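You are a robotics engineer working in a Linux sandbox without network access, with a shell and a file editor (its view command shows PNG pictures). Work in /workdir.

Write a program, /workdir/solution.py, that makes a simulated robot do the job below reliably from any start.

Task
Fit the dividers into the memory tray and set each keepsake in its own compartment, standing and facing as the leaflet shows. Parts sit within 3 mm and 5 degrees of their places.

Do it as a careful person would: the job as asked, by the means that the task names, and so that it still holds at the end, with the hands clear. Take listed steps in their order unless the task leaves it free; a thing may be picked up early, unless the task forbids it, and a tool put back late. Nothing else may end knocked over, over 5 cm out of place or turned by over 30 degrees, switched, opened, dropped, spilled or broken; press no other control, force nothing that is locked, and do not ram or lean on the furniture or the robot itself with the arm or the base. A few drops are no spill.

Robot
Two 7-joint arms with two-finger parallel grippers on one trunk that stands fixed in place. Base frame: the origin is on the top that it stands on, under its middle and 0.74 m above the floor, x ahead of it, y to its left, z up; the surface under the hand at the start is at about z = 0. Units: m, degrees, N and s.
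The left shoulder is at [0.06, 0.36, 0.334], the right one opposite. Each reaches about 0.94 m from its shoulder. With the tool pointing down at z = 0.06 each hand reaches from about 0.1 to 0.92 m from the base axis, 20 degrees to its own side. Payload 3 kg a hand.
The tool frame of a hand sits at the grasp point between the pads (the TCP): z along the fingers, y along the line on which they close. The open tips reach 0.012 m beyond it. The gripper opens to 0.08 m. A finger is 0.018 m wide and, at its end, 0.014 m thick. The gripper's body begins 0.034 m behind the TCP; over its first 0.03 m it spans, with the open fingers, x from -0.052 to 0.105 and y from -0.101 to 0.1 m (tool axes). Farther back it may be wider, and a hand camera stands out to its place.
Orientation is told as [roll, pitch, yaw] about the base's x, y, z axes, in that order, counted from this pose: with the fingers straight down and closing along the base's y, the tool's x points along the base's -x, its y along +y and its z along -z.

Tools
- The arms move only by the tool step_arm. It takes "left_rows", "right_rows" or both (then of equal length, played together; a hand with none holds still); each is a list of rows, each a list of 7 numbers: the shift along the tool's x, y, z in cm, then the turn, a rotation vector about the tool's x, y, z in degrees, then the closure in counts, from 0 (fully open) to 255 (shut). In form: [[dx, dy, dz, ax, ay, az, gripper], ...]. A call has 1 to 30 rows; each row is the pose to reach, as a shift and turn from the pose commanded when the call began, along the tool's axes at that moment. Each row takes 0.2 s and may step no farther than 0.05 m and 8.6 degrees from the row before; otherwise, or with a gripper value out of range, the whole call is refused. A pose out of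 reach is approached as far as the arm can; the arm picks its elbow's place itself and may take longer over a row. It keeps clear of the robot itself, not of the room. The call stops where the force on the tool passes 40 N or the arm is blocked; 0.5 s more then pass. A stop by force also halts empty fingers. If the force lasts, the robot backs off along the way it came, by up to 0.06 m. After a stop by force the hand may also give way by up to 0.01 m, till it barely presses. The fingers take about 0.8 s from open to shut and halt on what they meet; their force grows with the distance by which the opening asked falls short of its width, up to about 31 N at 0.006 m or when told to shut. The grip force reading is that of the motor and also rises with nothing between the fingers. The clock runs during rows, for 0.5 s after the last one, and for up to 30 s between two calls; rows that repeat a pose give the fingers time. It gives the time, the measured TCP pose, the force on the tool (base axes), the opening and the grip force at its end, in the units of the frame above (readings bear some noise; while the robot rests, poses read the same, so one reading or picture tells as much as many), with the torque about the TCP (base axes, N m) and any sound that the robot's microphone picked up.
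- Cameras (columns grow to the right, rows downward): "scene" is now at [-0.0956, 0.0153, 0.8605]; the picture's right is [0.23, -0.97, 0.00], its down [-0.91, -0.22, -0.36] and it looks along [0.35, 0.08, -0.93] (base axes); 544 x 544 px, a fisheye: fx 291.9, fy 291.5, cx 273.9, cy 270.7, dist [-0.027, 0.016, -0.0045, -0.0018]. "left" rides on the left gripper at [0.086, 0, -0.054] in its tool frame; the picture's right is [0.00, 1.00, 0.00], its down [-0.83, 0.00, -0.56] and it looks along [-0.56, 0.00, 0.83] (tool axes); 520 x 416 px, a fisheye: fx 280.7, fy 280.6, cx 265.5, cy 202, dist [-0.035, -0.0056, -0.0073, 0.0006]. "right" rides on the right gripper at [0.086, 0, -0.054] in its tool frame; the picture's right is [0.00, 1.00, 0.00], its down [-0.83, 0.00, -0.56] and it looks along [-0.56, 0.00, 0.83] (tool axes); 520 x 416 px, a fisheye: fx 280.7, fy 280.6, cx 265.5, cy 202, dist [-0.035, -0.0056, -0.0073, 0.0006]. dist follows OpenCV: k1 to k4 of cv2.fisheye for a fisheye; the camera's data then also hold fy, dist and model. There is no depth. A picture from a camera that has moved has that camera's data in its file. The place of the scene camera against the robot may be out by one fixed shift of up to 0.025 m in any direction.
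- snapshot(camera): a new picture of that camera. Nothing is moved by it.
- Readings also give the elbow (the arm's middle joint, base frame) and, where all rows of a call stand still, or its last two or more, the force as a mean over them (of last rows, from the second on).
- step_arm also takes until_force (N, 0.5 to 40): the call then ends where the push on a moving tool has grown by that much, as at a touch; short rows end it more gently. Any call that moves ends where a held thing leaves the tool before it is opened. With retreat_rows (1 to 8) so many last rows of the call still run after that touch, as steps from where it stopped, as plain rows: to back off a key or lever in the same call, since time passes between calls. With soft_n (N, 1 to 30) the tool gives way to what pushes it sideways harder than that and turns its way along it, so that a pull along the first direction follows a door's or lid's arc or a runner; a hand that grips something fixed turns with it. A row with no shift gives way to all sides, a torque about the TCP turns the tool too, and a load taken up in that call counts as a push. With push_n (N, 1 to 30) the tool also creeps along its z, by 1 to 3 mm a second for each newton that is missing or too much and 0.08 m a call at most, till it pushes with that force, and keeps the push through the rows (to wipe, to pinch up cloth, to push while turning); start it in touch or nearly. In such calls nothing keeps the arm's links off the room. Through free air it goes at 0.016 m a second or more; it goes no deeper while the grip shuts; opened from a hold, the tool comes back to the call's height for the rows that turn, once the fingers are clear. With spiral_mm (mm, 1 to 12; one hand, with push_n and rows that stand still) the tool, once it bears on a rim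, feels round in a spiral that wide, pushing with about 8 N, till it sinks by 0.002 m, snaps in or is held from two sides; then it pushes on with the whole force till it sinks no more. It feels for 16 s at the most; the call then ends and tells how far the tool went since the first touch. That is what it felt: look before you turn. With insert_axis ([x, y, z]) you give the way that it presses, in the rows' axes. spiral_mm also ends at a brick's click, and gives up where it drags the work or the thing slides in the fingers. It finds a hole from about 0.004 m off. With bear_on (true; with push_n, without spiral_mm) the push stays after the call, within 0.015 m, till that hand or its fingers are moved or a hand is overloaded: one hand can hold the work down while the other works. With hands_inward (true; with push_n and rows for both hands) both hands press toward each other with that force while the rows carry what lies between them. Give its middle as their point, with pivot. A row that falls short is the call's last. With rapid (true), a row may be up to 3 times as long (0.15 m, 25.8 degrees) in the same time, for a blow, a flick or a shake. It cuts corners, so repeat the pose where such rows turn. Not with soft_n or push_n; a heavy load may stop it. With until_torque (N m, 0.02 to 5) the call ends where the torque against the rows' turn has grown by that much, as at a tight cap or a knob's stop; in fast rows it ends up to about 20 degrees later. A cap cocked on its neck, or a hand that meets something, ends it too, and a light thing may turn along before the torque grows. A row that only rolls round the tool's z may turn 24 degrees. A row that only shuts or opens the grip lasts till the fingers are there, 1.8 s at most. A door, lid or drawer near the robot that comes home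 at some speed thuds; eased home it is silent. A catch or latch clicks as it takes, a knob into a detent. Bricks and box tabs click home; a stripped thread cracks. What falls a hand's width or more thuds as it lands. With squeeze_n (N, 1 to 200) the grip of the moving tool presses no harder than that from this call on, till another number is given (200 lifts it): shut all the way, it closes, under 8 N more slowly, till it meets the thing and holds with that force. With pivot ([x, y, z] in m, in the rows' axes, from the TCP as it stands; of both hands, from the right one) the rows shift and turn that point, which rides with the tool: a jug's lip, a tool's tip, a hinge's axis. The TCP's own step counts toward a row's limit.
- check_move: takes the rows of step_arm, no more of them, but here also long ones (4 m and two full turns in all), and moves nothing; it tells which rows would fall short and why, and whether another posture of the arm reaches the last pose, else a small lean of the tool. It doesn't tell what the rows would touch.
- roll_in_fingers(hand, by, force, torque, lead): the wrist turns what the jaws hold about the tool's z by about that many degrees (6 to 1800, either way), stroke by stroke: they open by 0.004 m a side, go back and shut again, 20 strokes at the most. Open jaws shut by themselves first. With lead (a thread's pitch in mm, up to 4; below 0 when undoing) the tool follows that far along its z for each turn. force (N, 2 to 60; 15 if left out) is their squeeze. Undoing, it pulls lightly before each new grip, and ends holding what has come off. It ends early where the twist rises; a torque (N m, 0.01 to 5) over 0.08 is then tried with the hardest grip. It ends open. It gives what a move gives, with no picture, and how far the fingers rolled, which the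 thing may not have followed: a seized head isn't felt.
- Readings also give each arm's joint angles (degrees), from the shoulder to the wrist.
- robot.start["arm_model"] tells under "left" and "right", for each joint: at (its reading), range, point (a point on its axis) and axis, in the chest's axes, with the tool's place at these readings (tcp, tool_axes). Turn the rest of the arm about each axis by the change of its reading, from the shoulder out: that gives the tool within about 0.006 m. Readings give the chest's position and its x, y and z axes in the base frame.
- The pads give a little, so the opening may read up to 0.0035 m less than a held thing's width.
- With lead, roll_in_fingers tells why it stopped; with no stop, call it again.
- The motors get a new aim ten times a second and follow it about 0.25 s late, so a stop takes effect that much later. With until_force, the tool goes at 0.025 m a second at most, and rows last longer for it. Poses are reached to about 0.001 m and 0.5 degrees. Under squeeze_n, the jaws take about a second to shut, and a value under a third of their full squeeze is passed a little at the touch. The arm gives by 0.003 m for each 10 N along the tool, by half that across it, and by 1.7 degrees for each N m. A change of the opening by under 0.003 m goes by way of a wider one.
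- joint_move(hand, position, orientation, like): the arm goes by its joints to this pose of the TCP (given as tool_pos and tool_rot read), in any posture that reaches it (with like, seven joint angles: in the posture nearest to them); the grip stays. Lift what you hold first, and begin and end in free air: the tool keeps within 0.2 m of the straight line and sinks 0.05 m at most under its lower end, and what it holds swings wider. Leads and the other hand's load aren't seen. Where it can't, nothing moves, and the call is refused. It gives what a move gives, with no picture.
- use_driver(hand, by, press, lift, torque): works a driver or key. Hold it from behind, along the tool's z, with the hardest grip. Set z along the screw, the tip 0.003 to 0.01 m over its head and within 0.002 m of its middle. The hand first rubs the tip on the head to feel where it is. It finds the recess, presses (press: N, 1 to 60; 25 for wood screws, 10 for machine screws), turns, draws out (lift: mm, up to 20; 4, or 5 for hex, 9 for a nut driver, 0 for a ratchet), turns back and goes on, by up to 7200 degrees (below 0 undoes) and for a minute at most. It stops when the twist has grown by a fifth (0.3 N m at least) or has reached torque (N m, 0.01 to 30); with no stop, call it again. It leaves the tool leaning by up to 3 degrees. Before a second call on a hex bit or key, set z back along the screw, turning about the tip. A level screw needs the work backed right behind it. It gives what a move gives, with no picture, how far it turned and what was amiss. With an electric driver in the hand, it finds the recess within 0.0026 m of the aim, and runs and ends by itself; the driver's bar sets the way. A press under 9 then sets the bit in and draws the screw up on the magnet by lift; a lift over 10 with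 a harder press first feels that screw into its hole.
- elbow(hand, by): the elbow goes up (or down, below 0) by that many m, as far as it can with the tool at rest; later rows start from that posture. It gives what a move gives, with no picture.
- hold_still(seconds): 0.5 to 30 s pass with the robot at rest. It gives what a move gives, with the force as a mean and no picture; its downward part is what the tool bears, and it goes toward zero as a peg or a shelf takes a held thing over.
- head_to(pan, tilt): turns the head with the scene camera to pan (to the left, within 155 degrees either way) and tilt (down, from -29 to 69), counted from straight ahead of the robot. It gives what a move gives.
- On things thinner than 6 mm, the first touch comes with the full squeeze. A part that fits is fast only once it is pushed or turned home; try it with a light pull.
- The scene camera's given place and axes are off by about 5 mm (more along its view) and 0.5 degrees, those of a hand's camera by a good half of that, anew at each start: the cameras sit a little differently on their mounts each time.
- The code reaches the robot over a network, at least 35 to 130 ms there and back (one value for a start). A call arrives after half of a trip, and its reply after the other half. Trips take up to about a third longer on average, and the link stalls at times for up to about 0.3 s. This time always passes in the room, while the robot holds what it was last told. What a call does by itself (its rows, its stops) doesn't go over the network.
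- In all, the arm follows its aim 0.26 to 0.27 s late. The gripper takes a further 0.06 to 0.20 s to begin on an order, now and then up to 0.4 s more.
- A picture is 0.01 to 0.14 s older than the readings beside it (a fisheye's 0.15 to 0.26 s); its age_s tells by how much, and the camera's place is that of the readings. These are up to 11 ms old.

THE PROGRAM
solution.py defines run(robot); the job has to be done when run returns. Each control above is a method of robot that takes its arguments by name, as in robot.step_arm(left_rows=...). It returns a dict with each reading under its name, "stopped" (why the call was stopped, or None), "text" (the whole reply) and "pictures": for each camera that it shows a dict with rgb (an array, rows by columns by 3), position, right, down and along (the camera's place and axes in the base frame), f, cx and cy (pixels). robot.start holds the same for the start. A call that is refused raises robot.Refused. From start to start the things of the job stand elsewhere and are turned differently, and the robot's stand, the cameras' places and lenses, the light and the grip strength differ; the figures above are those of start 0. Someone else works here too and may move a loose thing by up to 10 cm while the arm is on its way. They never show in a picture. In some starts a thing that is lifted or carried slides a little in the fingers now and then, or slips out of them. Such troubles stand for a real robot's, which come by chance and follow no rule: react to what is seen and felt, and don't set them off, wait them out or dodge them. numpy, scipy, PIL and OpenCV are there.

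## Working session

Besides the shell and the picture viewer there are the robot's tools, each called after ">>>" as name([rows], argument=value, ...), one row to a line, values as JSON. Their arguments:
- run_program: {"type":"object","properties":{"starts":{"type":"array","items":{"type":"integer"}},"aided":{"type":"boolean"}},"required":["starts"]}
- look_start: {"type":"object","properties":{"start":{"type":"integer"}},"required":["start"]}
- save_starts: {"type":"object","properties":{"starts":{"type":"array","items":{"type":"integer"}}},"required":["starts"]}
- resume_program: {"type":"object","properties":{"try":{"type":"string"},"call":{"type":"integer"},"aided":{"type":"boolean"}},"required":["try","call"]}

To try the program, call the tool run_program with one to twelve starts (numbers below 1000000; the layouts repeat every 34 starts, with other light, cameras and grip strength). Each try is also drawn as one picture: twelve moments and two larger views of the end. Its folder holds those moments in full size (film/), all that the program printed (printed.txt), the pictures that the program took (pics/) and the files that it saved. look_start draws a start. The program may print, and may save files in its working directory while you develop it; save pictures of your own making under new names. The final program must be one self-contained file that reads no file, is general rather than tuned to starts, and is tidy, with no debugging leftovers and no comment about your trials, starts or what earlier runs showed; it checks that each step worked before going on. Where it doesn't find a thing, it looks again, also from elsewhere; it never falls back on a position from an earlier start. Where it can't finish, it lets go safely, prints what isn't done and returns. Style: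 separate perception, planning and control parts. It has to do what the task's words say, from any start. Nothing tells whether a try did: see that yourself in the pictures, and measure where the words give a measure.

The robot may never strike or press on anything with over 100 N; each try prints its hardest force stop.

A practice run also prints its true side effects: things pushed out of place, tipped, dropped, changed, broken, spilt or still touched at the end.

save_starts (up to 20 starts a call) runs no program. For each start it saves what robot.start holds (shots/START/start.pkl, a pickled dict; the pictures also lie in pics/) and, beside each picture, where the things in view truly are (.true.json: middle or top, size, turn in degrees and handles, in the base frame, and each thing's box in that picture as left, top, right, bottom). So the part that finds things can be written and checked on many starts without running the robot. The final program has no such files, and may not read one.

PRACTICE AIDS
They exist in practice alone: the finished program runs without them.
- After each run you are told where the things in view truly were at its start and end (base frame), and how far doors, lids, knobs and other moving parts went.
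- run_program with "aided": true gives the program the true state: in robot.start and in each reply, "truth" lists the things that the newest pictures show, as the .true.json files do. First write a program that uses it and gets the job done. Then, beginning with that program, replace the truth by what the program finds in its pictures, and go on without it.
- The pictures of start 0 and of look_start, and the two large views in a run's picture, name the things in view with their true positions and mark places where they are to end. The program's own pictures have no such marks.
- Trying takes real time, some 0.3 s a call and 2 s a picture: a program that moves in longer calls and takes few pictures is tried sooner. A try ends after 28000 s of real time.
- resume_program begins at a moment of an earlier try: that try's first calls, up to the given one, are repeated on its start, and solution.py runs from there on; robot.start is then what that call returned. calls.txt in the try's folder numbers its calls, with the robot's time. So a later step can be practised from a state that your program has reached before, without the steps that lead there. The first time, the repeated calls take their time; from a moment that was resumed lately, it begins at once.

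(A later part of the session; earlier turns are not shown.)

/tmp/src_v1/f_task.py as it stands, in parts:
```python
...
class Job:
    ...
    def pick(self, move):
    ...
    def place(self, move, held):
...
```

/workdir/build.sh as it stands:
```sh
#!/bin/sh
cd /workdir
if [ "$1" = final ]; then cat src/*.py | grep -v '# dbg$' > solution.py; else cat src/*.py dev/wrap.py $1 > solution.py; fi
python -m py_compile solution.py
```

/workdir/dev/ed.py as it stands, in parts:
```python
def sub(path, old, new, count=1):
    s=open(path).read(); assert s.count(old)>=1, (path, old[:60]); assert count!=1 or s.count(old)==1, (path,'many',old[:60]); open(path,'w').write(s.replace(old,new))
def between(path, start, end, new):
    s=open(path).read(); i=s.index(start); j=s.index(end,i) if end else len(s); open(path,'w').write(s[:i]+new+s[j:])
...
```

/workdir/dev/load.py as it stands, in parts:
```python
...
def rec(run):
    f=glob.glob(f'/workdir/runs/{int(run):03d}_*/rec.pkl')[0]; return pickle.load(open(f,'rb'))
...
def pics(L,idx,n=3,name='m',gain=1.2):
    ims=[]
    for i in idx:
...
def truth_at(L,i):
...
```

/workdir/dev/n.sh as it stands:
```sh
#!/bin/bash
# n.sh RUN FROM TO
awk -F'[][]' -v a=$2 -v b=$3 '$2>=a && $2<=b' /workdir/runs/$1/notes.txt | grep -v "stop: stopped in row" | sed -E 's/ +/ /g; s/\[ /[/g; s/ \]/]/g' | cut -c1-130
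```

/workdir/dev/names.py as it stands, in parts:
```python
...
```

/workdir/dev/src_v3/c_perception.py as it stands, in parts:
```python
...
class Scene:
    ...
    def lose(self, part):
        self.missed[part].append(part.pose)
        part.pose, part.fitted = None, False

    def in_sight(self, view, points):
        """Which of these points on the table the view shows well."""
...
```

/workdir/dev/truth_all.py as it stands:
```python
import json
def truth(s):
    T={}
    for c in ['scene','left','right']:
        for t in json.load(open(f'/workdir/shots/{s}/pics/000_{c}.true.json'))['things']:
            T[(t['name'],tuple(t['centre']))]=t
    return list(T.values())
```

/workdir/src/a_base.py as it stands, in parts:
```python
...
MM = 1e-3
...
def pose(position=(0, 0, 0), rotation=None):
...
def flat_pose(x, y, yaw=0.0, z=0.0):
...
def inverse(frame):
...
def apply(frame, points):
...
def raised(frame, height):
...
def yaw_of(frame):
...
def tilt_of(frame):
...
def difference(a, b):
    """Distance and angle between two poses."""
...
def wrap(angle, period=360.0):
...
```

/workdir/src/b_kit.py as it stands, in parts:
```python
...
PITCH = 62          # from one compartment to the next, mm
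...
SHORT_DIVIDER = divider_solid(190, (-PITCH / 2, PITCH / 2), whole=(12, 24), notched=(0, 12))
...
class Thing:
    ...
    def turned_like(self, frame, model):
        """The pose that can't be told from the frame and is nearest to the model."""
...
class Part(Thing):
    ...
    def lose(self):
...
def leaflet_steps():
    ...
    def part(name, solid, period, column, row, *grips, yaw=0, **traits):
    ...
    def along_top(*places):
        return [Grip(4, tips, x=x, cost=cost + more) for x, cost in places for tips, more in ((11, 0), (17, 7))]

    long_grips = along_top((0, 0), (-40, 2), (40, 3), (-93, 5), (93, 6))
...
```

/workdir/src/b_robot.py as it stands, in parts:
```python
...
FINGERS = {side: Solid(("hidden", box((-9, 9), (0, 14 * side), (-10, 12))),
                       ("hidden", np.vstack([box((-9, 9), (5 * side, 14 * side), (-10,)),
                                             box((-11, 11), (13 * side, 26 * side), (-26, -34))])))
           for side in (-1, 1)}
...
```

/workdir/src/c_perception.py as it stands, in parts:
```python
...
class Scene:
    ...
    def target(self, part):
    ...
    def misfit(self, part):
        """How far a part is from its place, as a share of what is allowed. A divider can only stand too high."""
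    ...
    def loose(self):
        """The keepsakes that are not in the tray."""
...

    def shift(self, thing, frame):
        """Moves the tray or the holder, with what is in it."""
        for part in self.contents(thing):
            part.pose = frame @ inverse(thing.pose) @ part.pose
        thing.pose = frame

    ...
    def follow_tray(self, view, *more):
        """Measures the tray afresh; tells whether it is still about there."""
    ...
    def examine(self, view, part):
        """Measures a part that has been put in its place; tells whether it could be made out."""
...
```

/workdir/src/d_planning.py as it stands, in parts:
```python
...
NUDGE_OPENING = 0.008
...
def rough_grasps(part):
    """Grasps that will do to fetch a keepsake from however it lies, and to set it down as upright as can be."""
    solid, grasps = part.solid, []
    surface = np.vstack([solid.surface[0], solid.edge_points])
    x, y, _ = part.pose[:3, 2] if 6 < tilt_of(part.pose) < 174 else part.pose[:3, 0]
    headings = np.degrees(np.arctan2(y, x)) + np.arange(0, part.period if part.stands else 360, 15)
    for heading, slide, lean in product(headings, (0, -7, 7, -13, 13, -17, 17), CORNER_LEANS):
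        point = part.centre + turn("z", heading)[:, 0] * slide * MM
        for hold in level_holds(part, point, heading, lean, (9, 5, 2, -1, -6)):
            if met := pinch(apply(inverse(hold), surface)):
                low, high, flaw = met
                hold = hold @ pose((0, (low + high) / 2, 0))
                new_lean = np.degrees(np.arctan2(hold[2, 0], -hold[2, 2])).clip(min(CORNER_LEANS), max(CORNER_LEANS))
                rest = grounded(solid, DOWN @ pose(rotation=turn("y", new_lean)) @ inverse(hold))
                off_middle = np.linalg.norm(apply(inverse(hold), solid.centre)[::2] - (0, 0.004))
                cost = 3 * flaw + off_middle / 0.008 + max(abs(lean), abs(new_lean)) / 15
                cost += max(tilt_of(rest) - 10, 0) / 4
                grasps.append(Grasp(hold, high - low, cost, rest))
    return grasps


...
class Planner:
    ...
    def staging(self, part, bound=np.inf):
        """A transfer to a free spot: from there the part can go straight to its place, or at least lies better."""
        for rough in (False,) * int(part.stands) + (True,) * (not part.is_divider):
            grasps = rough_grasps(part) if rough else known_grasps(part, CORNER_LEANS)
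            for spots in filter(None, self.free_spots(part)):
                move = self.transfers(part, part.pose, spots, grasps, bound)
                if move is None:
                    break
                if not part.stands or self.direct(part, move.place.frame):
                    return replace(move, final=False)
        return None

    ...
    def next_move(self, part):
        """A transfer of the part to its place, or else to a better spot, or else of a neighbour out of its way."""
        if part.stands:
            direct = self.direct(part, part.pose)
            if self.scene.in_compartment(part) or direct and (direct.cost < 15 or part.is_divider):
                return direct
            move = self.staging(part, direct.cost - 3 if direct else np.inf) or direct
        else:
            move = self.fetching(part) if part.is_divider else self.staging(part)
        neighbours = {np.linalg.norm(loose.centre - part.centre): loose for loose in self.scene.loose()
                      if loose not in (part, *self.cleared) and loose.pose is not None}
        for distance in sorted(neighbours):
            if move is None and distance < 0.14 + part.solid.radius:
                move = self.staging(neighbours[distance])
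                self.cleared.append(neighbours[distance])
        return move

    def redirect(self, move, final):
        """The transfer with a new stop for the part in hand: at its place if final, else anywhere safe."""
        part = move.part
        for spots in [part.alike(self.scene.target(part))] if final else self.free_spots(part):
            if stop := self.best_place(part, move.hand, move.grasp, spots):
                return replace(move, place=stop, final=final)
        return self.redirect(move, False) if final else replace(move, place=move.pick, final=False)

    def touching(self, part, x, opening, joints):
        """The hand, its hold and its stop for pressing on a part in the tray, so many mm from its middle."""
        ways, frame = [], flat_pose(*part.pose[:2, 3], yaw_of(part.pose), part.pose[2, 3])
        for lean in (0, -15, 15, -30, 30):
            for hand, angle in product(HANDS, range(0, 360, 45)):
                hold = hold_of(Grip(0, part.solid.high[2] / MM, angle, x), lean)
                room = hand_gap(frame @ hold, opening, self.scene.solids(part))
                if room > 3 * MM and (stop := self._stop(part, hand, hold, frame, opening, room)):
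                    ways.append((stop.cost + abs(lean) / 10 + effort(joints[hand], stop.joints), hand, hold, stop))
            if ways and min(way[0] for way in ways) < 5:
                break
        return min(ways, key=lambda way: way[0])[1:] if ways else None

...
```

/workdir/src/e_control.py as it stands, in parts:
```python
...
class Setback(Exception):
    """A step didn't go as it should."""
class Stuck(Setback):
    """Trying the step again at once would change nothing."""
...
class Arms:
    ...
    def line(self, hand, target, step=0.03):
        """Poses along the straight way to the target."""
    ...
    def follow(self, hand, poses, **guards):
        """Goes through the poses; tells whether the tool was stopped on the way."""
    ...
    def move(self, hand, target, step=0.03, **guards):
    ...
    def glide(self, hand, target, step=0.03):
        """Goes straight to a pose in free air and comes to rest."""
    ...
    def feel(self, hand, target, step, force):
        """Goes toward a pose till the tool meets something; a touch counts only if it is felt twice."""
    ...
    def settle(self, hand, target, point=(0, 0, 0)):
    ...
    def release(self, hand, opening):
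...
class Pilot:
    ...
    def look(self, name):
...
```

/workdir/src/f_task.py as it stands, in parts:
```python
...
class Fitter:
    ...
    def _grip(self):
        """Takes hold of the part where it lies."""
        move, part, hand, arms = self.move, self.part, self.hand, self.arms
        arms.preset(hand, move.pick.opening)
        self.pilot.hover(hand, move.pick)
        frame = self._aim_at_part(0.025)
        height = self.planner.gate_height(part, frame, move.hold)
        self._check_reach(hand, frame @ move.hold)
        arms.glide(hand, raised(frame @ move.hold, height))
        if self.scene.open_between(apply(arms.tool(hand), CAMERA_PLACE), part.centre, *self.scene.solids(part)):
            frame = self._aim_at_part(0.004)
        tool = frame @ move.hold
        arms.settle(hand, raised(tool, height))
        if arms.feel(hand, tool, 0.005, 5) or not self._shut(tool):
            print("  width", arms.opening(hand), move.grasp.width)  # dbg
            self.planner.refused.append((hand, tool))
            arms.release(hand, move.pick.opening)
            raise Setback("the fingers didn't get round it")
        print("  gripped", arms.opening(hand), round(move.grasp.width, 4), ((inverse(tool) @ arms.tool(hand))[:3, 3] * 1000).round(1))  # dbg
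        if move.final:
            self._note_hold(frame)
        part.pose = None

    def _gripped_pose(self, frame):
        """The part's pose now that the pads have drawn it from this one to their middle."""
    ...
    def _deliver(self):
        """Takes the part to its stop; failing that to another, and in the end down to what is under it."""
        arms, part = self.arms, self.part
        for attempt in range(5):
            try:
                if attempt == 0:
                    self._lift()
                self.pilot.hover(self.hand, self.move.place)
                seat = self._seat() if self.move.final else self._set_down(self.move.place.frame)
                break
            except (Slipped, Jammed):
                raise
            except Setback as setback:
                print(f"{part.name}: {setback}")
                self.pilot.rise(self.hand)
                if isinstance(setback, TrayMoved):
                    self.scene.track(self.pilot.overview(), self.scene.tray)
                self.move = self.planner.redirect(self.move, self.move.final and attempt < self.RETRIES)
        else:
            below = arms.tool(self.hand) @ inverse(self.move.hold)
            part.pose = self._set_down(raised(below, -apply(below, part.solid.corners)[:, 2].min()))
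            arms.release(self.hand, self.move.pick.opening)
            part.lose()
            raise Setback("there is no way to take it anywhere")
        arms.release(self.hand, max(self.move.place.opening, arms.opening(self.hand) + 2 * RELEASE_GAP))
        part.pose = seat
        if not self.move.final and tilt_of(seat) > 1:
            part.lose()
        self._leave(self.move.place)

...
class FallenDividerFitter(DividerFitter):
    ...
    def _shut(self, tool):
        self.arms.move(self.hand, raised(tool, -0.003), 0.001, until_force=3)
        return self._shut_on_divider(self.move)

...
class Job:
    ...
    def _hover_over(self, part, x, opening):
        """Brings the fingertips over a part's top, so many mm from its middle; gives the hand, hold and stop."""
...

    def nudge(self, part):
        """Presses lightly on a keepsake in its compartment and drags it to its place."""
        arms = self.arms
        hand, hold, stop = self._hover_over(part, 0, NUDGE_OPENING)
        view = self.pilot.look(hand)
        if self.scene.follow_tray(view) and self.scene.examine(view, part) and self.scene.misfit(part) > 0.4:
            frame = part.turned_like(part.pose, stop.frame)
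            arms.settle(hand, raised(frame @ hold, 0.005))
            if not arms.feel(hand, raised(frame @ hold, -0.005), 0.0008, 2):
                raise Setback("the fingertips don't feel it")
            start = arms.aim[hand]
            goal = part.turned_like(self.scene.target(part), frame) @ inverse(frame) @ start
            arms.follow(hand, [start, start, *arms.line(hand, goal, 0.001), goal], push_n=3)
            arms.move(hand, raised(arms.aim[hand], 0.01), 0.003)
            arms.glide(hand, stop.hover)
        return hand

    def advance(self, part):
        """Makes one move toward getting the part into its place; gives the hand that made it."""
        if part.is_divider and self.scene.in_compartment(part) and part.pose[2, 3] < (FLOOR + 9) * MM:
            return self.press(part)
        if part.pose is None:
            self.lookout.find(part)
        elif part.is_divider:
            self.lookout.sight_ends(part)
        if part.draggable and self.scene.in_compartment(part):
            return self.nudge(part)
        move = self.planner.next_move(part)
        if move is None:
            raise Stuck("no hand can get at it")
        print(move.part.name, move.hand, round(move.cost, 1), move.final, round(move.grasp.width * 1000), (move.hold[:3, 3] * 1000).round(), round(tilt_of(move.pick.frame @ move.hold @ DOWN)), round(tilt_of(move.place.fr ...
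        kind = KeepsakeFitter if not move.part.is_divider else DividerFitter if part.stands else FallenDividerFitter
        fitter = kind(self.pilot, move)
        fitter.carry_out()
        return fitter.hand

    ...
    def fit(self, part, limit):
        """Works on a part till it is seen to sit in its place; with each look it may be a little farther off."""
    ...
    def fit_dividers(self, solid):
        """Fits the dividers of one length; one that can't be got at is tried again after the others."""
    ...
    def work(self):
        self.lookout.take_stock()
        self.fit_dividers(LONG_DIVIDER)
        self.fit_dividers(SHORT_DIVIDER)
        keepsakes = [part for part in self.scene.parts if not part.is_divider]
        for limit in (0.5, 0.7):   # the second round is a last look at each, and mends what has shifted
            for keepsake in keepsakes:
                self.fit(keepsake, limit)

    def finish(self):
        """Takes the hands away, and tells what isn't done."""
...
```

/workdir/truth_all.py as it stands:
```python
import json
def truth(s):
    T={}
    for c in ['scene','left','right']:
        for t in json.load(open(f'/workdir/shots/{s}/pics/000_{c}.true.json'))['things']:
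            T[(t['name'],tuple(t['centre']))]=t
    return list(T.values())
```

```bash
cd /workdir; cat src/e_control.py; grep -n "FINGERS\|PALM\|^TIP\|PAD_WIDTH" -A2 src/b_robot.py | head -40
```

```text
# ======================================================================================
# Control
# ======================================================================================

class Setback(Exception):
    """A step didn't go as it should."""


class Stuck(Setback):
    """Trying the step again at once would change nothing."""


class Slipped(Setback):
    """What the hand held has left it."""


class Jammed(Setback):
    """What the hand holds doesn't come free of the tray."""


class TrayMoved(Setback):
    """The tray isn't where it was believed to be."""


class Bumped(Setback):
    """The arm has met something where it should have been free."""


JOINT_STRIDE = np.array([45, 35, 45, 45, 60, 60, 170])   # the most that one move by joints may cover
FINEST_SHIFT, FINEST_TURN = 1 * MM, 0.5                  # the steps in which the tool moves
SHUT = 255
EMPTY = 1.2 * MM   # shut fingers that are no wider hold nothing


class Arms:
    """Moves the robot and keeps its latest readings."""

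    def __init__(self, robot):
        self.robot, self.readings = robot, dict(robot.start)
        self.closure = dict.fromkeys(HANDS, 0)
        self.aim = {hand: self.tool(hand) for hand in HANDS}   # the pose that rows count from
        self.loads = {}                                        # the outline of what a hand holds, in its frame

    def call(self, control, **arguments):
        try:
            reply = getattr(self.robot, control)(**arguments)
        except self.robot.Refused as refusal:
            raise Setback(f"{control} was refused: {refusal}") from refusal
        self.readings.update(reply)
        return reply

    def time(self):
        return self.readings["t"]

    def tool(self, hand):
        axes = Rotation.from_euler("xyz", self.readings[f"{hand}_tool_rot"], degrees=True).as_matrix()
        return pose(self.readings[f"{hand}_tool_pos"], axes) @ DOWN

    def joints(self, hand):
        return np.array(self.readings[f"{hand}_joint angles"])

    def opening(self, hand):
        return self.readings[f"{hand}_grip_width"]

    def weight(self, hand):
        return -self.readings[f"{hand}_force"][2]

    def torque(self, hand):
        return np.array(self.readings[f"{hand}_moment"])

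    def picture(self, camera):
        return self.call("snapshot", camera=camera)["pictures"][camera]

    def wait(self, seconds):
        self.call("hold_still", seconds=seconds)

    def _moved(self, hand, reply, aim):
        """Notes where a move ended, and that the fingers still hold their load; tells whether it was stopped."""
        stopped = bool(reply["stopped"])
        if stopped: print("   stop:", reply["stopped"][:110])  # dbg
        if stopped and hand in self.loads:
            self.wait(0.5)
        self.aim[hand] = self.tool(hand) if stopped else aim
        if hand in self.loads and self.opening(hand) < EMPTY:
            self.release(hand, 5 * MM)
            raise Slipped("it slipped out of the fingers")
        return stopped

    def _rows(self, hand, poses):
        shifts = [inverse(self.aim[hand]) @ frame for frame in poses]
        return {f"{hand}_rows": [[*map(float, shift[:3, 3] * 100), *map(float, rotation_vector(shift)),
                                  self.closure[hand]] for shift in shifts]}

    def line(self, hand, target, step=0.03):
        """Poses along the straight way to the target."""
        shift = inverse(self.aim[hand]) @ target
        vector = np.array([*shift[:3, 3], *np.radians(rotation_vector(shift))])
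        distance, angle = difference(self.aim[hand], target)
        count = int(np.clip(np.ceil(max(distance / step, angle / 7)), 1, 27))
        return [self.aim[hand] @ twist(vector * (k + 1) / count) for k in range(count)]

    def follow(self, hand, poses, **guards):
        """Goes through the poses; tells whether the tool was stopped on the way."""
        return self._moved(hand, self.call("step_arm", **self._rows(hand, poses), **guards), poses[-1])

    def move(self, hand, target, step=0.03, **guards):
        return self.follow(hand, self.line(hand, target, step), **guards)

    def glide(self, hand, target, step=0.03):
        """Goes straight to a pose in free air and comes to rest."""
        if self.follow(hand, [*self.line(hand, target, step), target, target]):
            raise Bumped("the hand was stopped in free air")

    def feel(self, hand, target, step, force):
        """Goes toward a pose till the tool meets something; a touch counts only if it is felt twice."""
        return all(self.move(hand, target, pace, until_force=force) for pace in (step, step / 2))

    def trim(self, hand, target, point=(0, 0, 0)):
        """Corrects the tool by whole steps, till a point of it is as near as can be to where the target has it."""
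        miss = inverse(self.tool(hand)) @ target
        angles = FINEST_TURN * np.round(rotation_vector(miss) / FINEST_TURN)
        rotation = Rotation.from_rotvec(angles, degrees=True).as_matrix()
        shift = FINEST_SHIFT * np.round((apply(miss, point) - rotation @ point) / FINEST_SHIFT)
        if np.linalg.norm(shift) > 0.012 or np.linalg.norm(angles) > 5:
            raise Setback("the hand didn't get where it was sent")
        if angles.any() or shift.any():
            self.glide(hand, self.aim[hand] @ pose(shift, rotation))
        self.aim[hand] = target

    def settle(self, hand, target, point=(0, 0, 0)):
        self.glide(hand, target)
        self.trim(hand, target, point)

    def can_reach(self, hand, target):
        reply = self.call("check_move", **self._rows(hand, self.line(hand, target)))
        return not any("fall short" in key for key in reply)

    def preset(self, hand, opening):
        """Sets the opening for the rows to come."""
        self.closure[hand] = int(round(SHUT * (1 - min(opening / FULL_OPENING, 1))))

    def release(self, hand, opening):
        self.loads.pop(hand, None)
        self.preset(hand, opening)
        self.follow(hand, [self.aim[hand]])

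    def grip(self, hand, width, tolerance, load):
        """Shuts the fingers; tells whether they hold something of about that width."""
        self.release(hand, 0)
        if self.opening(hand) > EMPTY and abs(self.opening(hand) - width) < tolerance:
            self.loads[hand] = load
        return hand in self.loads

    def _stride(self, hand, joints):
        """Goes to a posture that is near: by the joints, or by rows where the robot declines that."""
        tools = tool_at(hand, np.linspace(self.joints(hand), joints, 28)[1:])
        angles = Rotation.from_matrix((tools[-1] @ DOWN)[:3, :3]).as_euler("xyz", degrees=True)
        try:
            reply = self.call("joint_move", hand=hand, position=tools[-1][:3, 3].tolist(),
                              orientation=angles.tolist(), like=joints.tolist())
        except Setback:
            print("   joint_move refused", self.joints(hand), joints.round())  # dbg
            return self.follow(hand, tools)
        return self._moved(hand, reply, tools[-1])

    def travel(self, hand, path):
        """Goes through a list of postures."""
        for goal in path:
            start = self.joints(hand)
            strides = int(np.ceil(np.max((np.abs(goal - start) - 2) / JOINT_STRIDE)))
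            for joints in np.linspace(start, goal, strides + 1)[1:]:
                if self._stride(hand, joints):
                    raise Bumped(f"the {hand} arm met something on its way")
                if apart(hand, self.joints(hand), joints) > 0.04:
                    self.aim[hand] = self.tool(hand)
                    raise Setback(f"the {hand} arm didn't get where it was sent")


class Pilot:
    """Takes the arms about on planned paths, and gets views from the cameras."""

    def __init__(self, arms, scene, planner):
        self.arms, self.scene, self.planner = arms, scene, planner
        self.cameras = {name: Camera() for name in ("scene", *HANDS)}

    def look(self, name):
        picture = self.arms.picture(name)
        balls = body_balls({hand: self.arms.joints(hand) for hand in HANDS}, looking=name)
        hand = (self.arms.tool(name), self.arms.opening(name)) if name in HANDS else ()
        return View(picture, self.cameras[name], self.scene.table, balls, *hand)

    def travel(self, hand, joints):
        loads = [self.arms.loads.get(which, NO_LOAD) for which in (hand, other(hand))]
        for tries_left in (2, 1, 0):
            space = Space(self.scene, hand, self.arms.joints(other(hand)), *loads)
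            path = space.path(self.arms.joints(hand), joints, seed=tries_left)
            try:
                if path is None:
                    raise Setback(f"there is no clear way for the {hand} arm")
                return self.arms.travel(hand, path)
            except Setback as setback:
                print("   travel:", setback)  # dbg
                if isinstance(setback, (Slipped, Bumped)) or not tries_left:
                    raise

    def _is_at(self, hand, joints):
        return apart(hand, self.arms.joints(hand), joints) < 0.02

    def _has_room(self, hand, joints, idle):
        return Space(self.scene, hand, idle).gaps(joints[None])[0, 0] > 0.03

    def park(self, hand, joints=PARKED):
        """Takes an arm to a posture of rest; first the other one, if that is in the way."""
        if not self._is_at(hand, joints):
            if not self._has_room(other(hand), self.arms.joints(other(hand)), joints):
                self.travel(other(hand), PARKED)
            self.travel(hand, joints)

    def lower_first(self):
        return sorted(HANDS, key=lambda hand: self.arms.tool(hand)[2, 3])

    def _make_room(self, hand, joints, idle):
        """Takes the other arm out of the way of a posture, unless it rests out of the way already."""
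        if not (self._is_at(other(hand), TURNED_IN) and self._has_room(hand, joints, TURNED_IN)):
            self.park(other(hand), idle)

    def hover(self, hand, stop):
        self.go(hand, stop.joints, stop.hover, stop.idle)

    def go(self, hand, joints, tool, idle=PARKED):
        """Takes the tool to a pose, with an idle arm out of the way; a pose that fails isn't planned again."""
        try:
            if other(hand) not in self.arms.loads:
                self._make_room(hand, joints, idle)
            self.travel(hand, joints)
            self.arms.glide(hand, tool)
        except Setback as setback:
            if not isinstance(setback, Slipped):
                self.planner.refused.append((hand, tool))
            raise

    def rise(self, hand):
        """Draws the hand up from among the things on the table."""
        tool = self.arms.tool(hand)
        height = HEADROOM + 0.04 - tool[2, 3]
        if height > 0:
            self.arms.aim[hand] = tool
            self.arms.move(hand, raised(tool, height), 0.006, until_force=15)

    def overview(self):
        for hand in self.lower_first():
            self.park(hand)
        return self.look("scene")

    def view_of(self, point, distance, yaws, hands, leans=(0,)):
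        """A view of a point from the handiest of these hands and headings; None if there is none."""
        tools = [viewpoint(point, distance, yaw, lean) for yaw, lean in product(yaws, leans)]
        tools = [tool for tool in tools if self.scene.open_between(apply(tool, CAMERA_PLACE), point)]
        for _ in range(3):
            (cost, tool, joints), hand = min(((self.planner.handiest(hand, tools, self.arms.joints(hand)), hand)
                                              for hand in hands), key=lambda option: option[0][0])
            if cost > 7:
                break
            try:
                self.go(hand, joints, tool)
                return self.look(hand)
            except Setback as setback:
                print("   view:", setback)  # dbg
                if isinstance(setback, Bumped):
                    break
        return None
15:TIP = 0.012                                    # the fingertips' reach beyond the TCP
16-FULL_OPENING = 0.08
17:PAD_WIDTH = 18                                 # mm
18-
19-STAND = Solid(("hidden", lathe((51, 0), (51, 43))), ("hidden", box((-46, 33), (-30, 30), (43, 93))),
--
26:FINGERS = {side: Solid(("hidden", box((-9, 9), (0, 14 * side), (-10, 12))),
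27-                       ("hidden", np.vstack([box((-9, 9), (5 * side, 14 * side), (-10,)),
28-                                             box((-11, 11), (13 * side, 26 * side), (-26, -34))])))
--
30:PALM = Solid(("hidden", box((-24, 24), (-101, 101), (-34, -95))),
31-             ("hidden", box((-53, -24), (-24, 24), (-45, -85))),
32-             *(("hidden", np.array([(x, y, z) for x, z in outline for y in (-half, half)], float))
--
49:GRIPPER_BALLS = 10   # the last so many cover what PALM and FINGERS describe more closely
50-
51-# The robot keeps these balls round the gripper at least so far from the axis of either arm's column.
```

```bash
cd /workdir; cp -r src dev/src_v9; cat dev/ed.py; sed -n 1,110p src/a_base.py; dev/n.sh 034_start309 195 240
```

```text
def sub(path, old, new, count=1):
    s=open(path).read(); assert s.count(old)>=1, (path, old[:60]); assert count!=1 or s.count(old)==1, (path,'many',old[:60]); open(path,'w').write(s.replace(old,new))
def between(path, start, end, new):
    s=open(path).read(); i=s.index(start); j=s.index(end,i) if end else len(s); open(path,'w').write(s[:i]+new+s[j:])
A,K,R,P,L,C,T=['/workdir/src/'+n+'.py' for n in ('a_base','b_kit','b_robot','c_perception','d_planning','e_control','f_task')]
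"""Fits the dividers into the memory tray and sets each keepsake in its compartment.

Parts of this file:
  geometry    poses and solids
  the kit     shapes of the things, and where the leaflet wants them
  the body    the robot's own shape and kinematics
  perception  cameras, finding things, fitting their shapes to pictures
  planning    arm postures, clearance, paths, choice of hand and grip
  control     guarded motions of the robot
  the job     the steps in the leaflet's order, each checked before the next

Lengths are in metres (in millimetres where shapes are written down), angles in degrees,
poses are 4 x 4 matrices in the base frame.
"""
from dataclasses import dataclass, field, replace
from functools import cached_property
from itertools import chain, product

import cv2
import numpy as np
from scipy import ndimage
from scipy.optimize import least_squares, linear_sum_assignment
from scipy.sparse.csgraph import dijkstra
from scipy.spatial import ConvexHull
from scipy.spatial.transform import Rotation

MM = 1e-3
HANDS = ("left", "right")


# ======================================================================================
# Geometry
# ======================================================================================

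def turn(axis, degrees):
    """Rotation matrices about "x", "y" or "z", one for each angle."""
    k = "xyz".index(axis)
    i, j = (k + 1) % 3, (k + 2) % 3
    angle = np.radians(degrees)
    matrix = np.zeros(np.shape(angle) + (3, 3))
    matrix[..., k, k] = 1
    matrix[..., i, i] = matrix[..., j, j] = np.cos(angle)
    matrix[..., j, i] = np.sin(angle)
    matrix[..., i, j] = -np.sin(angle)
    return matrix


def pose(position=(0, 0, 0), rotation=None):
    matrix = np.eye(4)
    matrix[:3, 3] = position
    if rotation is not None:
        matrix[:3, :3] = rotation
    return matrix


def flat_pose(x, y, yaw=0.0, z=0.0):
    return pose((x, y, z), turn("z", yaw))


def twist(vector):
    """The pose of a shift (m) and a rotation vector (rad)."""
    return pose(vector[:3], Rotation.from_rotvec(vector[3:]).as_matrix())


def inverse(frame):
    return pose(-frame[:3, :3].T @ frame[:3, 3], frame[:3, :3].T)


def apply(frame, points):
    return np.asarray(points) @ frame[:3, :3].T + frame[:3, 3]


def raised(frame, height):
    return pose((0, 0, height)) @ frame


def yaw_of(frame):
    return np.degrees(np.arctan2(frame[1, 0], frame[0, 0]))


def tilt_of(frame):
    return np.degrees(np.arccos(np.clip(frame[2, 2], -1, 1)))


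def rotation_vector(matrix):
    return Rotation.from_matrix(matrix[:3, :3]).as_rotvec(degrees=True)


def difference(a, b):
    """Distance and angle between two poses."""
    return np.linalg.norm(a[:3, 3] - b[:3, 3]), np.linalg.norm(rotation_vector(inverse(a) @ b))


def wrap(angle, period=360.0):
    return (angle + period / 2) % period - period / 2


def unit(vector):
    return vector / (np.linalg.norm(vector, axis=-1, keepdims=True) + 1e-12)


def box(x, y, z):
    """Corners of a box from its ranges along the three axes."""
    return np.array(list(product(x, y, z)), float)


def prism(outline, bottom, top):
    return np.array([(x, y, z) for x, y in outline for z in (bottom, top)], float)


[199] gripped 0.0034 0.004 [1.2 1.1 -0.]
[202] DROP short divider 0.68
[205] short divider: it slipped out of the fingers
[208] track holder [319.2 389.1] 100.7 [0.0028 0.2545]
[212] suspects [(269, 260, 3.6)]
[221] locate short divider [264.3 288.5 14.7] 98 tilt 89 c3.6 v0.86 e0.87 s-3.4 4
[221] short divider right -0.2 False 24 [-54. -6. 12.] 0 0 89
[224] see short divider [276.1 290.3 14.6] 97.93 c3.0 v1.00 e0.93
[227] see short divider [276.1 290.1 14.6] 97.89 c2.7 v0.89 e0.94
[231] width 0.0284 0.024042201445596767
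[232] short divider: the fingers didn't get round it
[236] see short divider [275.9 290.6 14.6] 97.75 c3.4 v1.00 e0.99
[236] short divider right -0.2 False 24 [-40. -6. 12.] 0 0 89
[239] see short divider [275.5 290.4 14.6] 97.67 c3.0 v1.00 e0.95
```

```bash
cd /workdir/dev; export OMP_NUM_THREADS=1 OPENBLAS_NUM_THREADS=1; grep "^\[23[01]\]" ../runs/034_start309/notes.txt; cat > t_309.py <<'E'
from load import *
L=pickle.load(open('/workdir/runs/034_start309/rec.pkl','rb'))
for i in range(227,234):
    n,k,r=L[i]; print(i,n,{a:b for a,b in k.items() if 'rows' not in a}, r.get('stopped'), r.get('right_tool_pos'), r.get('right_force'), r.get('right_grip_width'))
for t in truth_at(L,227):
    if 'divider' in t['name']: print(t['name'],t['centre'],t.get('tilt'),t['yaw'],t['foot_top_z'])
pics(L,[221,224,227,236],2)
E
python t_309.py
```

```text
[231]    stop: stopped in row 1 (right hand): the force on the tool passed its limit at 40 N (the readings are from after the
[231]   width 0.0284 0.024042201445596767
227 snapshot {'camera': 'right'} None None None None
228 step_arm {} None [0.2718, 0.2343, 0.0491] [0.8, 0.2, -0.5] 0.0396
229 step_arm {'until_force': 5} None [0.2721, 0.2341, 0.0144] [-0.7, -0.6, -0.1] 0.0396
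230 step_arm {'until_force': 3} None [0.2717, 0.2341, 0.0124] [-0.2, 0.1, 1.5] 0.0396
231 step_arm {} stopped in row 1 (right hand): the force on the tool passed its limit at 40 N (the readings are from after the stop); the commanded pose is now the measured one [0.2716, 0.234, 0.0125] [0.8, 0.1, 0.4] 0.0284
232 step_arm {} None [0.2716, 0.2342, 0.0125] [-0.9, -1.0, -0.8] 0.0405
233 step_arm {'until_force': 15} None [0.2721, 0.2343, 0.0999] [0.0, -0.1, 0.0] 0.0405
long divider [0.37, 0.06, 0.022] 0 -101.0 [0.01, 0.034]
long divider [0.43, 0.048, 0.022] 0 -101.0 [0.01, 0.034]
short divider [0.264, 0.289, 0.013] 90 -82.0 [0.0, 0.027]
short divider [0.282, 0.384, 0.018] 0 -80.0 [0.006, 0.03]
short divider [0.323, 0.392, 0.018] 0 -80.0 [0.006, 0.03]
```

View /workdir/pics/m.png

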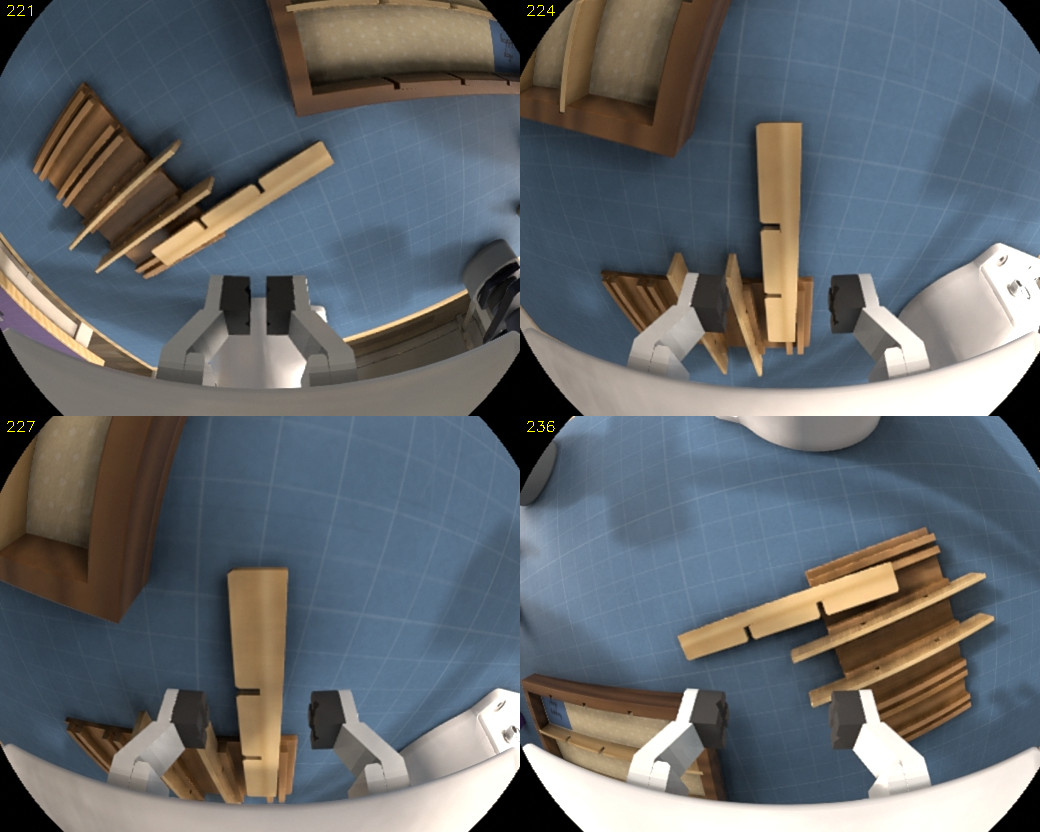

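```bash
cd /workdir/dev; export OMP_NUM_THREADS=1 OPENBLAS_NUM_THREADS=1; cat > t_fall.py <<'E'
import pickle,glob,numpy as np
for f in sorted(glob.glob('/workdir/runs/0[23]*/rec.pkl'))[-75:]:
    L=pickle.load(open(f,'rb'))
    for i,(n,k,r) in enumerate(L[:-1]):
        if n=='step_arm' and k.get('until_force')==3:
            h='left' if 'left_rows' in k else 'right'
            n2,k2,r2=L[i+1]
            if n2=='step_arm' and h+'_rows' in k2 and k2[h+'_rows'][0][6]==255 and k[h+'_rows'][0][6]<255:
                print(f[14:26],i,r[h+'_tool_pos'][2],r[h+'_tool_rot'][:2],r[h+'_force'][2],bool(r['stopped']),'|',r2[h+'_tool_pos'][2],r2[h+'_force'][2],r2[h+'_grip_width'],bool(r2['stopped']))
E
python t_fall.py
```

```text
030_start183 101 0.0234 [0.2, -0.1] 0.2 False | 0.0233 -0.5 0.0036 False
031_start157 157 0.0255 [0.1, 0.0] 0.1 False | 0.0253 -1.3 0.0035 False
031_start157 205 0.0349 [0.1, 0.0] 0.2 False | 0.0348 0.3 0.0228 False
032_start207 290 0.0273 [-0.2, -0.1] -1.1 False | 0.0272 -0.1 0.0032 False
033_start211 281 0.0177 [-0.1, 0.0] 0.0 False | 0.0175 0.5 0.0035 False
033_start211 341 0.0183 [-0.2, 0.1] 0.6 False | 0.0183 0.0 0.0032 False
034_start300 255 0.0176 [-0.1, -0.2] -0.1 False | 0.0175 0.9 0.0037 False
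034_start301 78 0.0123 [-0.2, 0.1] -1.1 False | 0.0123 0.2 0.0225 False
034_start302 89 0.0494 [0.0, -0.1] -0.3 False | 0.0492 0.5 0.0227 False
034_start302 343 0.0175 [0.0, 0.0] 0.3 False | 0.0171 -0.1 0.0223 False
034_start303 258 0.0171 [-0.1, -0.1] 0.3 False | 0.017 0.4 0.001 False
034_start303 273 0.0153 [-0.1, 0.1] 0.4 False | 0.0151 0.0 0.0033 False
034_start303 324 0.0218 [0.2, 0.2] -0.2 False | 0.0218 -0.3 0.0034 False
034_start304 377 0.0273 [-0.1, -0.2] 0.5 True | 0.0314 9.6 0.0029 False
034_start305 223 0.0128 [0.0, 0.0] 0.2 False | 0.0128 0.6 0.0 False
034_start305 238 0.0124 [0.0, -0.1] 2.3 False | 0.0124 3.6 0.0223 False
034_start306 220 0.0141 [0.0, -0.2] 0.2 False | 0.0143 0.4 0.0037 False
034_start308 137 0.0388 [0.0, -0.1] -0.1 False | 0.0389 -0.4 0.0225 False
034_start309 126 0.0123 [0.2, -0.1] -0.2 True | 0.0122 0.4 0.0225 False
034_start309 230 0.0124 [0.0, 0.0] 1.5 False | 0.0125 0.4 0.0284 True
034_start309 245 0.0127 [-0.2, -0.1] -0.3 False | 0.0127 0.2 0.0227 False
034_start310 87 0.059 [-0.2, 0.1] -0.1 False | 0.0591 -0.2 0.0232 False
034_start310 286 0.0142 [-0.2, -15.0] 2.0 False | 0.0141 3.7 0.0036 False
034_start311 245 0.0502 [0.0, 0.2] 0.2 False | 0.049 -0.3 0.0 False
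034_start311 269 0.0513 [0.0, 0.2] -0.7 False | 0.0519 2.9 0.0032 False
```

```bash
cd /workdir/dev; cat > e1.py <<'E'
from ed import *
# fallen parts are located anew after a failed grip; dividers after being set down
sub(T,'''            arms.release(hand, move.pick.opening)
            raise Setback("the fingers didn't get round it")''','''            arms.release(hand, move.pick.opening)
            if not part.stands:   # they may have turned it over
                part.lose()
            raise Setback("the fingers didn't get round it")''')
sub(T,'''        part.pose = None

    def _gripped_pose''','''        part.pose, part.fitted = None, False

    def _gripped_pose''')
sub(T,"if not self.move.final and tilt_of(seat) > 1:","if not self.move.final and (tilt_of(seat) > 1 or part.is_divider):")
sub(T,'''        self.arms.move(self.hand, raised(tool, -0.003), 0.001, until_force=3)
''','''        deeper = min(0.003, apply(tool, FINGERS[1].corners)[:, 2].min() - 0.001)
        self.arms.move(self.hand, raised(tool, -deeper), 0.001, until_force=3)
''')
sub(L,"(9, 5, 2, -1, -6)):","(9, 5, 2, -1, -6, -10, -13)):")
sub(K,"for x, cost in places for tips, more in ((11, 0), (17, 7))]","\n                for x, cost in places for tips, more in ((11, 0), (17, 7), (20, 12))]")
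sub(K,"cost=cost + more) \n","cost=cost + more)\n")
E
python e1.py; grep -n "along_top(\*" -A4 ../src/b_kit.py; for s in 301 306 307 311; do echo == $s; grep -n "DROP\|no hand\|locate\|nowhere" ../runs/034_start$s/notes.txt | grep -v divider | cut -c1-130; done
```

```text
189:    def along_top(*places):
190-        return [Grip(4, tips, x=x, cost=cost + more)
191-                for x, cost in places for tips, more in ((11, 0), (17, 7), (20, 12))]
192-
193-    long_grips = along_top((0, 0), (-40, 2), (40, 3), (-93, 5), (93, 6))
== 301
134:[375] DROP heart 0.85
137:[393]   locate heart [256.8 131.1  18.5] -67 tilt 0 c3.2 v1.00 e0.87 s-0.5 4
150:[442] heart: no hand can get at it
156:[460] DROP pail 0.76
159:[476]   locate pail [324.3 120.6  24. ] -98 tilt 0 c3.2 v1.00 e0.75 s-0.6 4
172:[528] pail: no hand can get at it
178:[542] DROP compass 0.84
181:[558]   locate compass [332.8 212.5  28. ] -6 tilt 94 c2.0 v0.95 e0.85 s-0.3 4
182:[558] compass: no hand can get at it
188:[575] DROP beach photo 0.06
191:[591]   locate beach photo [ 314.6 -206.2    9.6] 69 tilt 0 c3.1 v1.00 e0.83 s-1.4 4
== 306
131:[365] DROP compass 0.74
134:[381]   locate compass [325.1  26.3  18.6] -107 tilt 178 c3.3 v0.99 e0.87 s-0.2 4
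135:[381] compass: no hand can get at it
141:[395] DROP star 0.63
144:[410]   locate star [461.8 -33.1   8.9] -1 tilt 0 c4.5 v1.00 e0.83 s-1.3 4
187:[508] DROP heart 0.13
190:[526]   locate heart [ 379.2 -108.6    8.5] -173 tilt 0 c4.4 v1.00 e0.87 s-0.5 4
217:[582] DROP beach photo 0.88
220:[598]   locate beach photo [388.6 158.2  19.6] 91 tilt 0 c2.3 v0.95 e0.73 s-1.4 4
227:[624] beach photo: no hand can get at it
== 307
128:[361] DROP lighthouse 0.51
131:[379]   locate lighthouse [357.1  77.9  23.8] -146 tilt 0 c3.9 v1.00 e0.85 s-0.7 4
151:[425] DROP star 0.39
154:[441]   locate star [354.2  -6.6   8.9] 116 tilt 0 c3.8 v1.00 e0.85 s-1.3 4
181:[493] DROP heart 0.83
184:[509]   locate heart [310.2 186.1  26.1] -74 tilt 90 c3.9 v0.93 e0.92 s-0.2 4
197:[557] heart: no hand can get at it
202:[577]   locate boat [328.5 -64.5  16. ] -147 tilt 0 c3.7 v1.00 e0.79 s-1.3 4
208:[594] DROP boat 0.45
211:[611]   locate boat [305.3  43.3  16. ] 40 tilt 0 c4.1 v1.00 e0.81 s-1.3 4
== 311
140:[434] DROP heart 0.34
143:[450]   locate heart [253.  278.8  42.5] -105 tilt 0 c3.8 v1.00 e0.85 s-0.5 4
149:[469]   locate heart [252.9 278.8  42.5] -106 tilt 0 c3.2 v1.00 e0.80 s-0.5 4
169:[510] DROP boat 0.72
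172:[526]   locate boat [419.4 197.1  20.8] 180 tilt 91 c2.9 v0.96 e0.80 s-0.2 4
180:[557]   locate boat [330.3 -87.3  10.4] -44 tilt 114 c4.5 v1.00 e0.89 s-1.8 4
185:[596]   locate boat [ 264.6 -155.5   16. ] -46 tilt 0 c4.0 v1.00 e0.87 s-1.3 4
221:[677] DROP star 0.34
224:[692]   locate star [445.  -99.6   8.9] 136 tilt 0 c4.0 v1.00 e0.79 s-1.3 4
251:[744] DROP beach hut 0.76
254:[759]   locate beach hut [418.4 116.3  23.6] -113 tilt 144 c4.2 v0.99 e0.84 s-0.3 4
267:[807] beach hut: no hand can get at it
```

```bash
cd /workdir/dev; cat > e2.py <<'E'
from ed import *
sub(T,'''            if not part.stands:   # they may have turned it over
                part.lose()
''','''            part.lose()   # they may have turned it over
''')
sub(T,"(tilt_of(seat) > 1 or part.is_divider):","(tilt_of(seat) > 1 or attempt > 0):")
sub(P,'''    def shift(self, thing, frame):
''','''    def neighbours(self, part):
        """What may be taken away to get at a part: loose keepsakes, the nearest first, or a short divider."""
        if not part.is_divider and part not in self.loose():
            return [self.divider_beside(part)] * self.divider_beside(part).fitted
        near = {np.linalg.norm(loose.centre - part.centre): loose for loose in self.loose()
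                if loose is not part and loose.pose is not None}
        return [near[distance] for distance in sorted(near) if distance < 0.14 + part.solid.radius]

    def divider_beside(self, keepsake):
        """The short divider next to a keepsake in the tray; of two, that on the side which is filled later."""
        dividers = [part for part in self.parts if part.solid is SHORT_DIVIDER]
        x = apply(inverse(self.tray.pose), keepsake.centre)[0]
        return next((divider for divider in dividers if divider.place[0, 3] > x), dividers[-1])

    def shift(self, thing, frame):
''')
between(L,"        neighbours = {np.linalg.norm(loose.centre","    def redirect(",'''        for neighbour in self.scene.neighbours(part):
            if move is None and neighbour not in self.cleared:
                move = self.staging(neighbour)
                self.cleared.append(neighbour)
        return move

    def way_out(self, part):
        """The motion that drags a keepsake on the tray's floor, squared up, to where a divider is out; or None."""
        scene, divider = self.scene, self.scene.divider_beside(part)
        if not part.draggable or part in scene.loose() or divider.fitted or abs(wrap(tilt_of(part.pose), 180)) > 6:
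            return None
        frame = inverse(scene.tray.pose) @ part.pose
        (x, y), line = frame[:2, 3], divider.place[0, 3]
        gap = flat_pose(line, y - wrap(y, PITCH * MM), -wrap(yaw_of(frame), 90))
        if any(one.fitted and not one.is_divider and difference(one.place, gap)[0] < 0.04 for one in scene.parts):
            gap = pose((0.022 * np.sign(x - line), 0, 0)) @ gap
        return scene.tray.pose @ gap @ inverse(scene.tray.pose @ flat_pose(x, y))

''')
sub(L,'''        ways, frame = [], flat_pose(*part.pose[:2, 3], yaw_of(part.pose), part.pose[2, 3])
''','''        base = part.pose[2, 3] - part.solid.high[2] * (tilt_of(part.pose) > 90)
        ways, frame = [], flat_pose(*part.pose[:2, 3], yaw_of(part.pose), base)
''')
between(T,"    def nudge(self, part):","    def advance(",'''    def _drag(self, hand, tool, motion, stop):
        """Presses lightly on a keepsake, with the tool at this pose, and takes it along through a motion."""
        arms = self.arms
        arms.settle(hand, raised(tool, 0.005))
        if not arms.feel(hand, raised(tool, -0.005), 0.0008, 2):
            raise Setback("the fingertips don't feel it")
        start = arms.aim[hand]
        arms.follow(hand, [start, start, *arms.line(hand, motion @ start, 0.001), motion @ start], push_n=3)
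        arms.move(hand, raised(arms.aim[hand], 0.01), 0.003)
        arms.glide(hand, stop.hover)

    def nudge(self, part):
        """Drags a keepsake that stands in its compartment to its place."""
        scene = self.scene
        hand, hold, stop = self._hover_over(part, 0, NUDGE_OPENING)
        view = self.pilot.look(hand)
        if scene.follow_tray(view) and scene.examine(view, part) and scene.misfit(part) > 0.4:
            frame = part.turned_like(part.pose, stop.frame)
            self._drag(hand, frame @ hold, part.turned_like(scene.target(part), frame) @ inverse(frame), stop)
        return hand

    def dig_out(self, part):
        """Drags a keepsake that has fallen into the tray to where the fingers fit round it."""
        motion = self.planner.way_out(part)
        if motion is None:
            raise Stuck("no hand can get at it")
        hand, hold, stop = self._hover_over(part, 0, 0)
        part.lose()
        self._drag(hand, stop.frame @ hold, motion, stop)
        return hand

''')
sub(T,'''        if move is None:
            raise Stuck("no hand can get at it")
        print(move''','''        if move is None:
            return self.dig_out(part)
        print(move''')
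sub(T,'''        kind = KeepsakeFitter if not move.part.is_divider else DividerFitter if part.stands else FallenDividerFitter
        fitter = kind(self.pilot, move)
''','''        moved = move.part
        kind = KeepsakeFitter if not moved.is_divider else DividerFitter if moved.stands else FallenDividerFitter
        fitter = kind(self.pilot, move)
''')
sub(T,'''                self.fit(keepsake, limit)
''','''                self.fit(keepsake, limit)
                self.fit_dividers(SHORT_DIVIDER)   # one may have come out to free the keepsake
''')
E
python e2.py; cd ..; ./build.sh final && python dev/names.py; cat dev/t_plan.py
```

```text
undefined []
unused ['__gt__', '__init__', 'run']
long []
exec(open('/workdir/dev/load.py').read())
def true_scene(s):
    st=pickle.load(open(f'shots/{s}/start.pkl','rb'))
    sc=Scene(); cam=Camera(); v=View(st['pictures']['scene'],cam,sc.table,balls_of(st))
    sc.table=v.table=measure_table(v); T=truth(s)
    sc.tray.pose=tpose([x for x in T if x['name']=='memory tray'][0]); sc.align_head(v); sc.table=v.table=measure_table(v)
    sc.find_furniture(v); sc.find_dividers(v); sc.survey(v)
    sc.tray.pose=tpose([x for x in T if x['name']=='memory tray'][0])
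    for p in sc.parts:
        tt=[x for x in T if x['name']==NAMES[p.name]]
        if tt and not p.is_divider: p.pose=tpose(tt[0])
    return sc
def cached_scene(s):
    f=f'/tmp/scene{s}.pkl'
    if not os.path.exists(f):
        sc=true_scene(s); pickle.dump((sc.table.low,sc.table.high,[t.pose for t in (sc.tray,sc.holder,sc.leaflet,*sc.parts)]),open(f,'wb'))
    lo,hi,P=pickle.load(open(f,'rb')); sc=Scene(); sc.table=Table(lo,hi)
    for t,p in zip((sc.tray,sc.holder,sc.leaflet,*sc.parts),P): t.pose=p
    return sc
if __name__=='__main__':
  for s in map(int,sys.argv[1:]):
    sc=cached_scene(s); pl=Planner(sc); out=[]; t0=time.time()
    for p in sc.parts:
        if p.pose is None: out.append('?'); continue
        for k in range(4):
            t=time.time(); m=pl.next_move(p); t=time.time()-t
            if m is None: out.append(f'[NONE {p.name} {p.pose[:2,3].round(2)}]'); break
            load=load_of(m.part.solid,inverse(m.hold))
            a=Space(sc,m.hand).path(PARKED,m.pick.joints); b=Space(sc,m.hand,load=load).path(m.pick.joints,m.place.joints)
            ln=np.degrees(np.arcsin(-m.hold[2,0]));out.append(f"{m.hand[0]}{m.cost:.0f}"+(f'/{ln:.0f}' if abs(ln)>1 else '')+(f'w{m.grasp.width*1000:.0f}' if p.name=='boat' else '')+(f'T{t:.0f}' if t>8 else '')+(f'^{m.place.lift*1000:.0f}' if m.place.lift and len(sys.argv)<4 else '')+('' if m.final else f'(stage {m.part.name} {m.part.pose[:2,3].round(2)} {tilt_of(m.hold@DOWN):.0f})')+('' if a and b and len(a)+len(b)==2 else f'<{a and len(a)},{b and len(b)}>'))
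            m.part.pose=m.place.frame
            if m.final: break
        p.pose=sc.target(p); p.fitted=True
    print(s,*out,round(time.time()-t0),flush=True)
```

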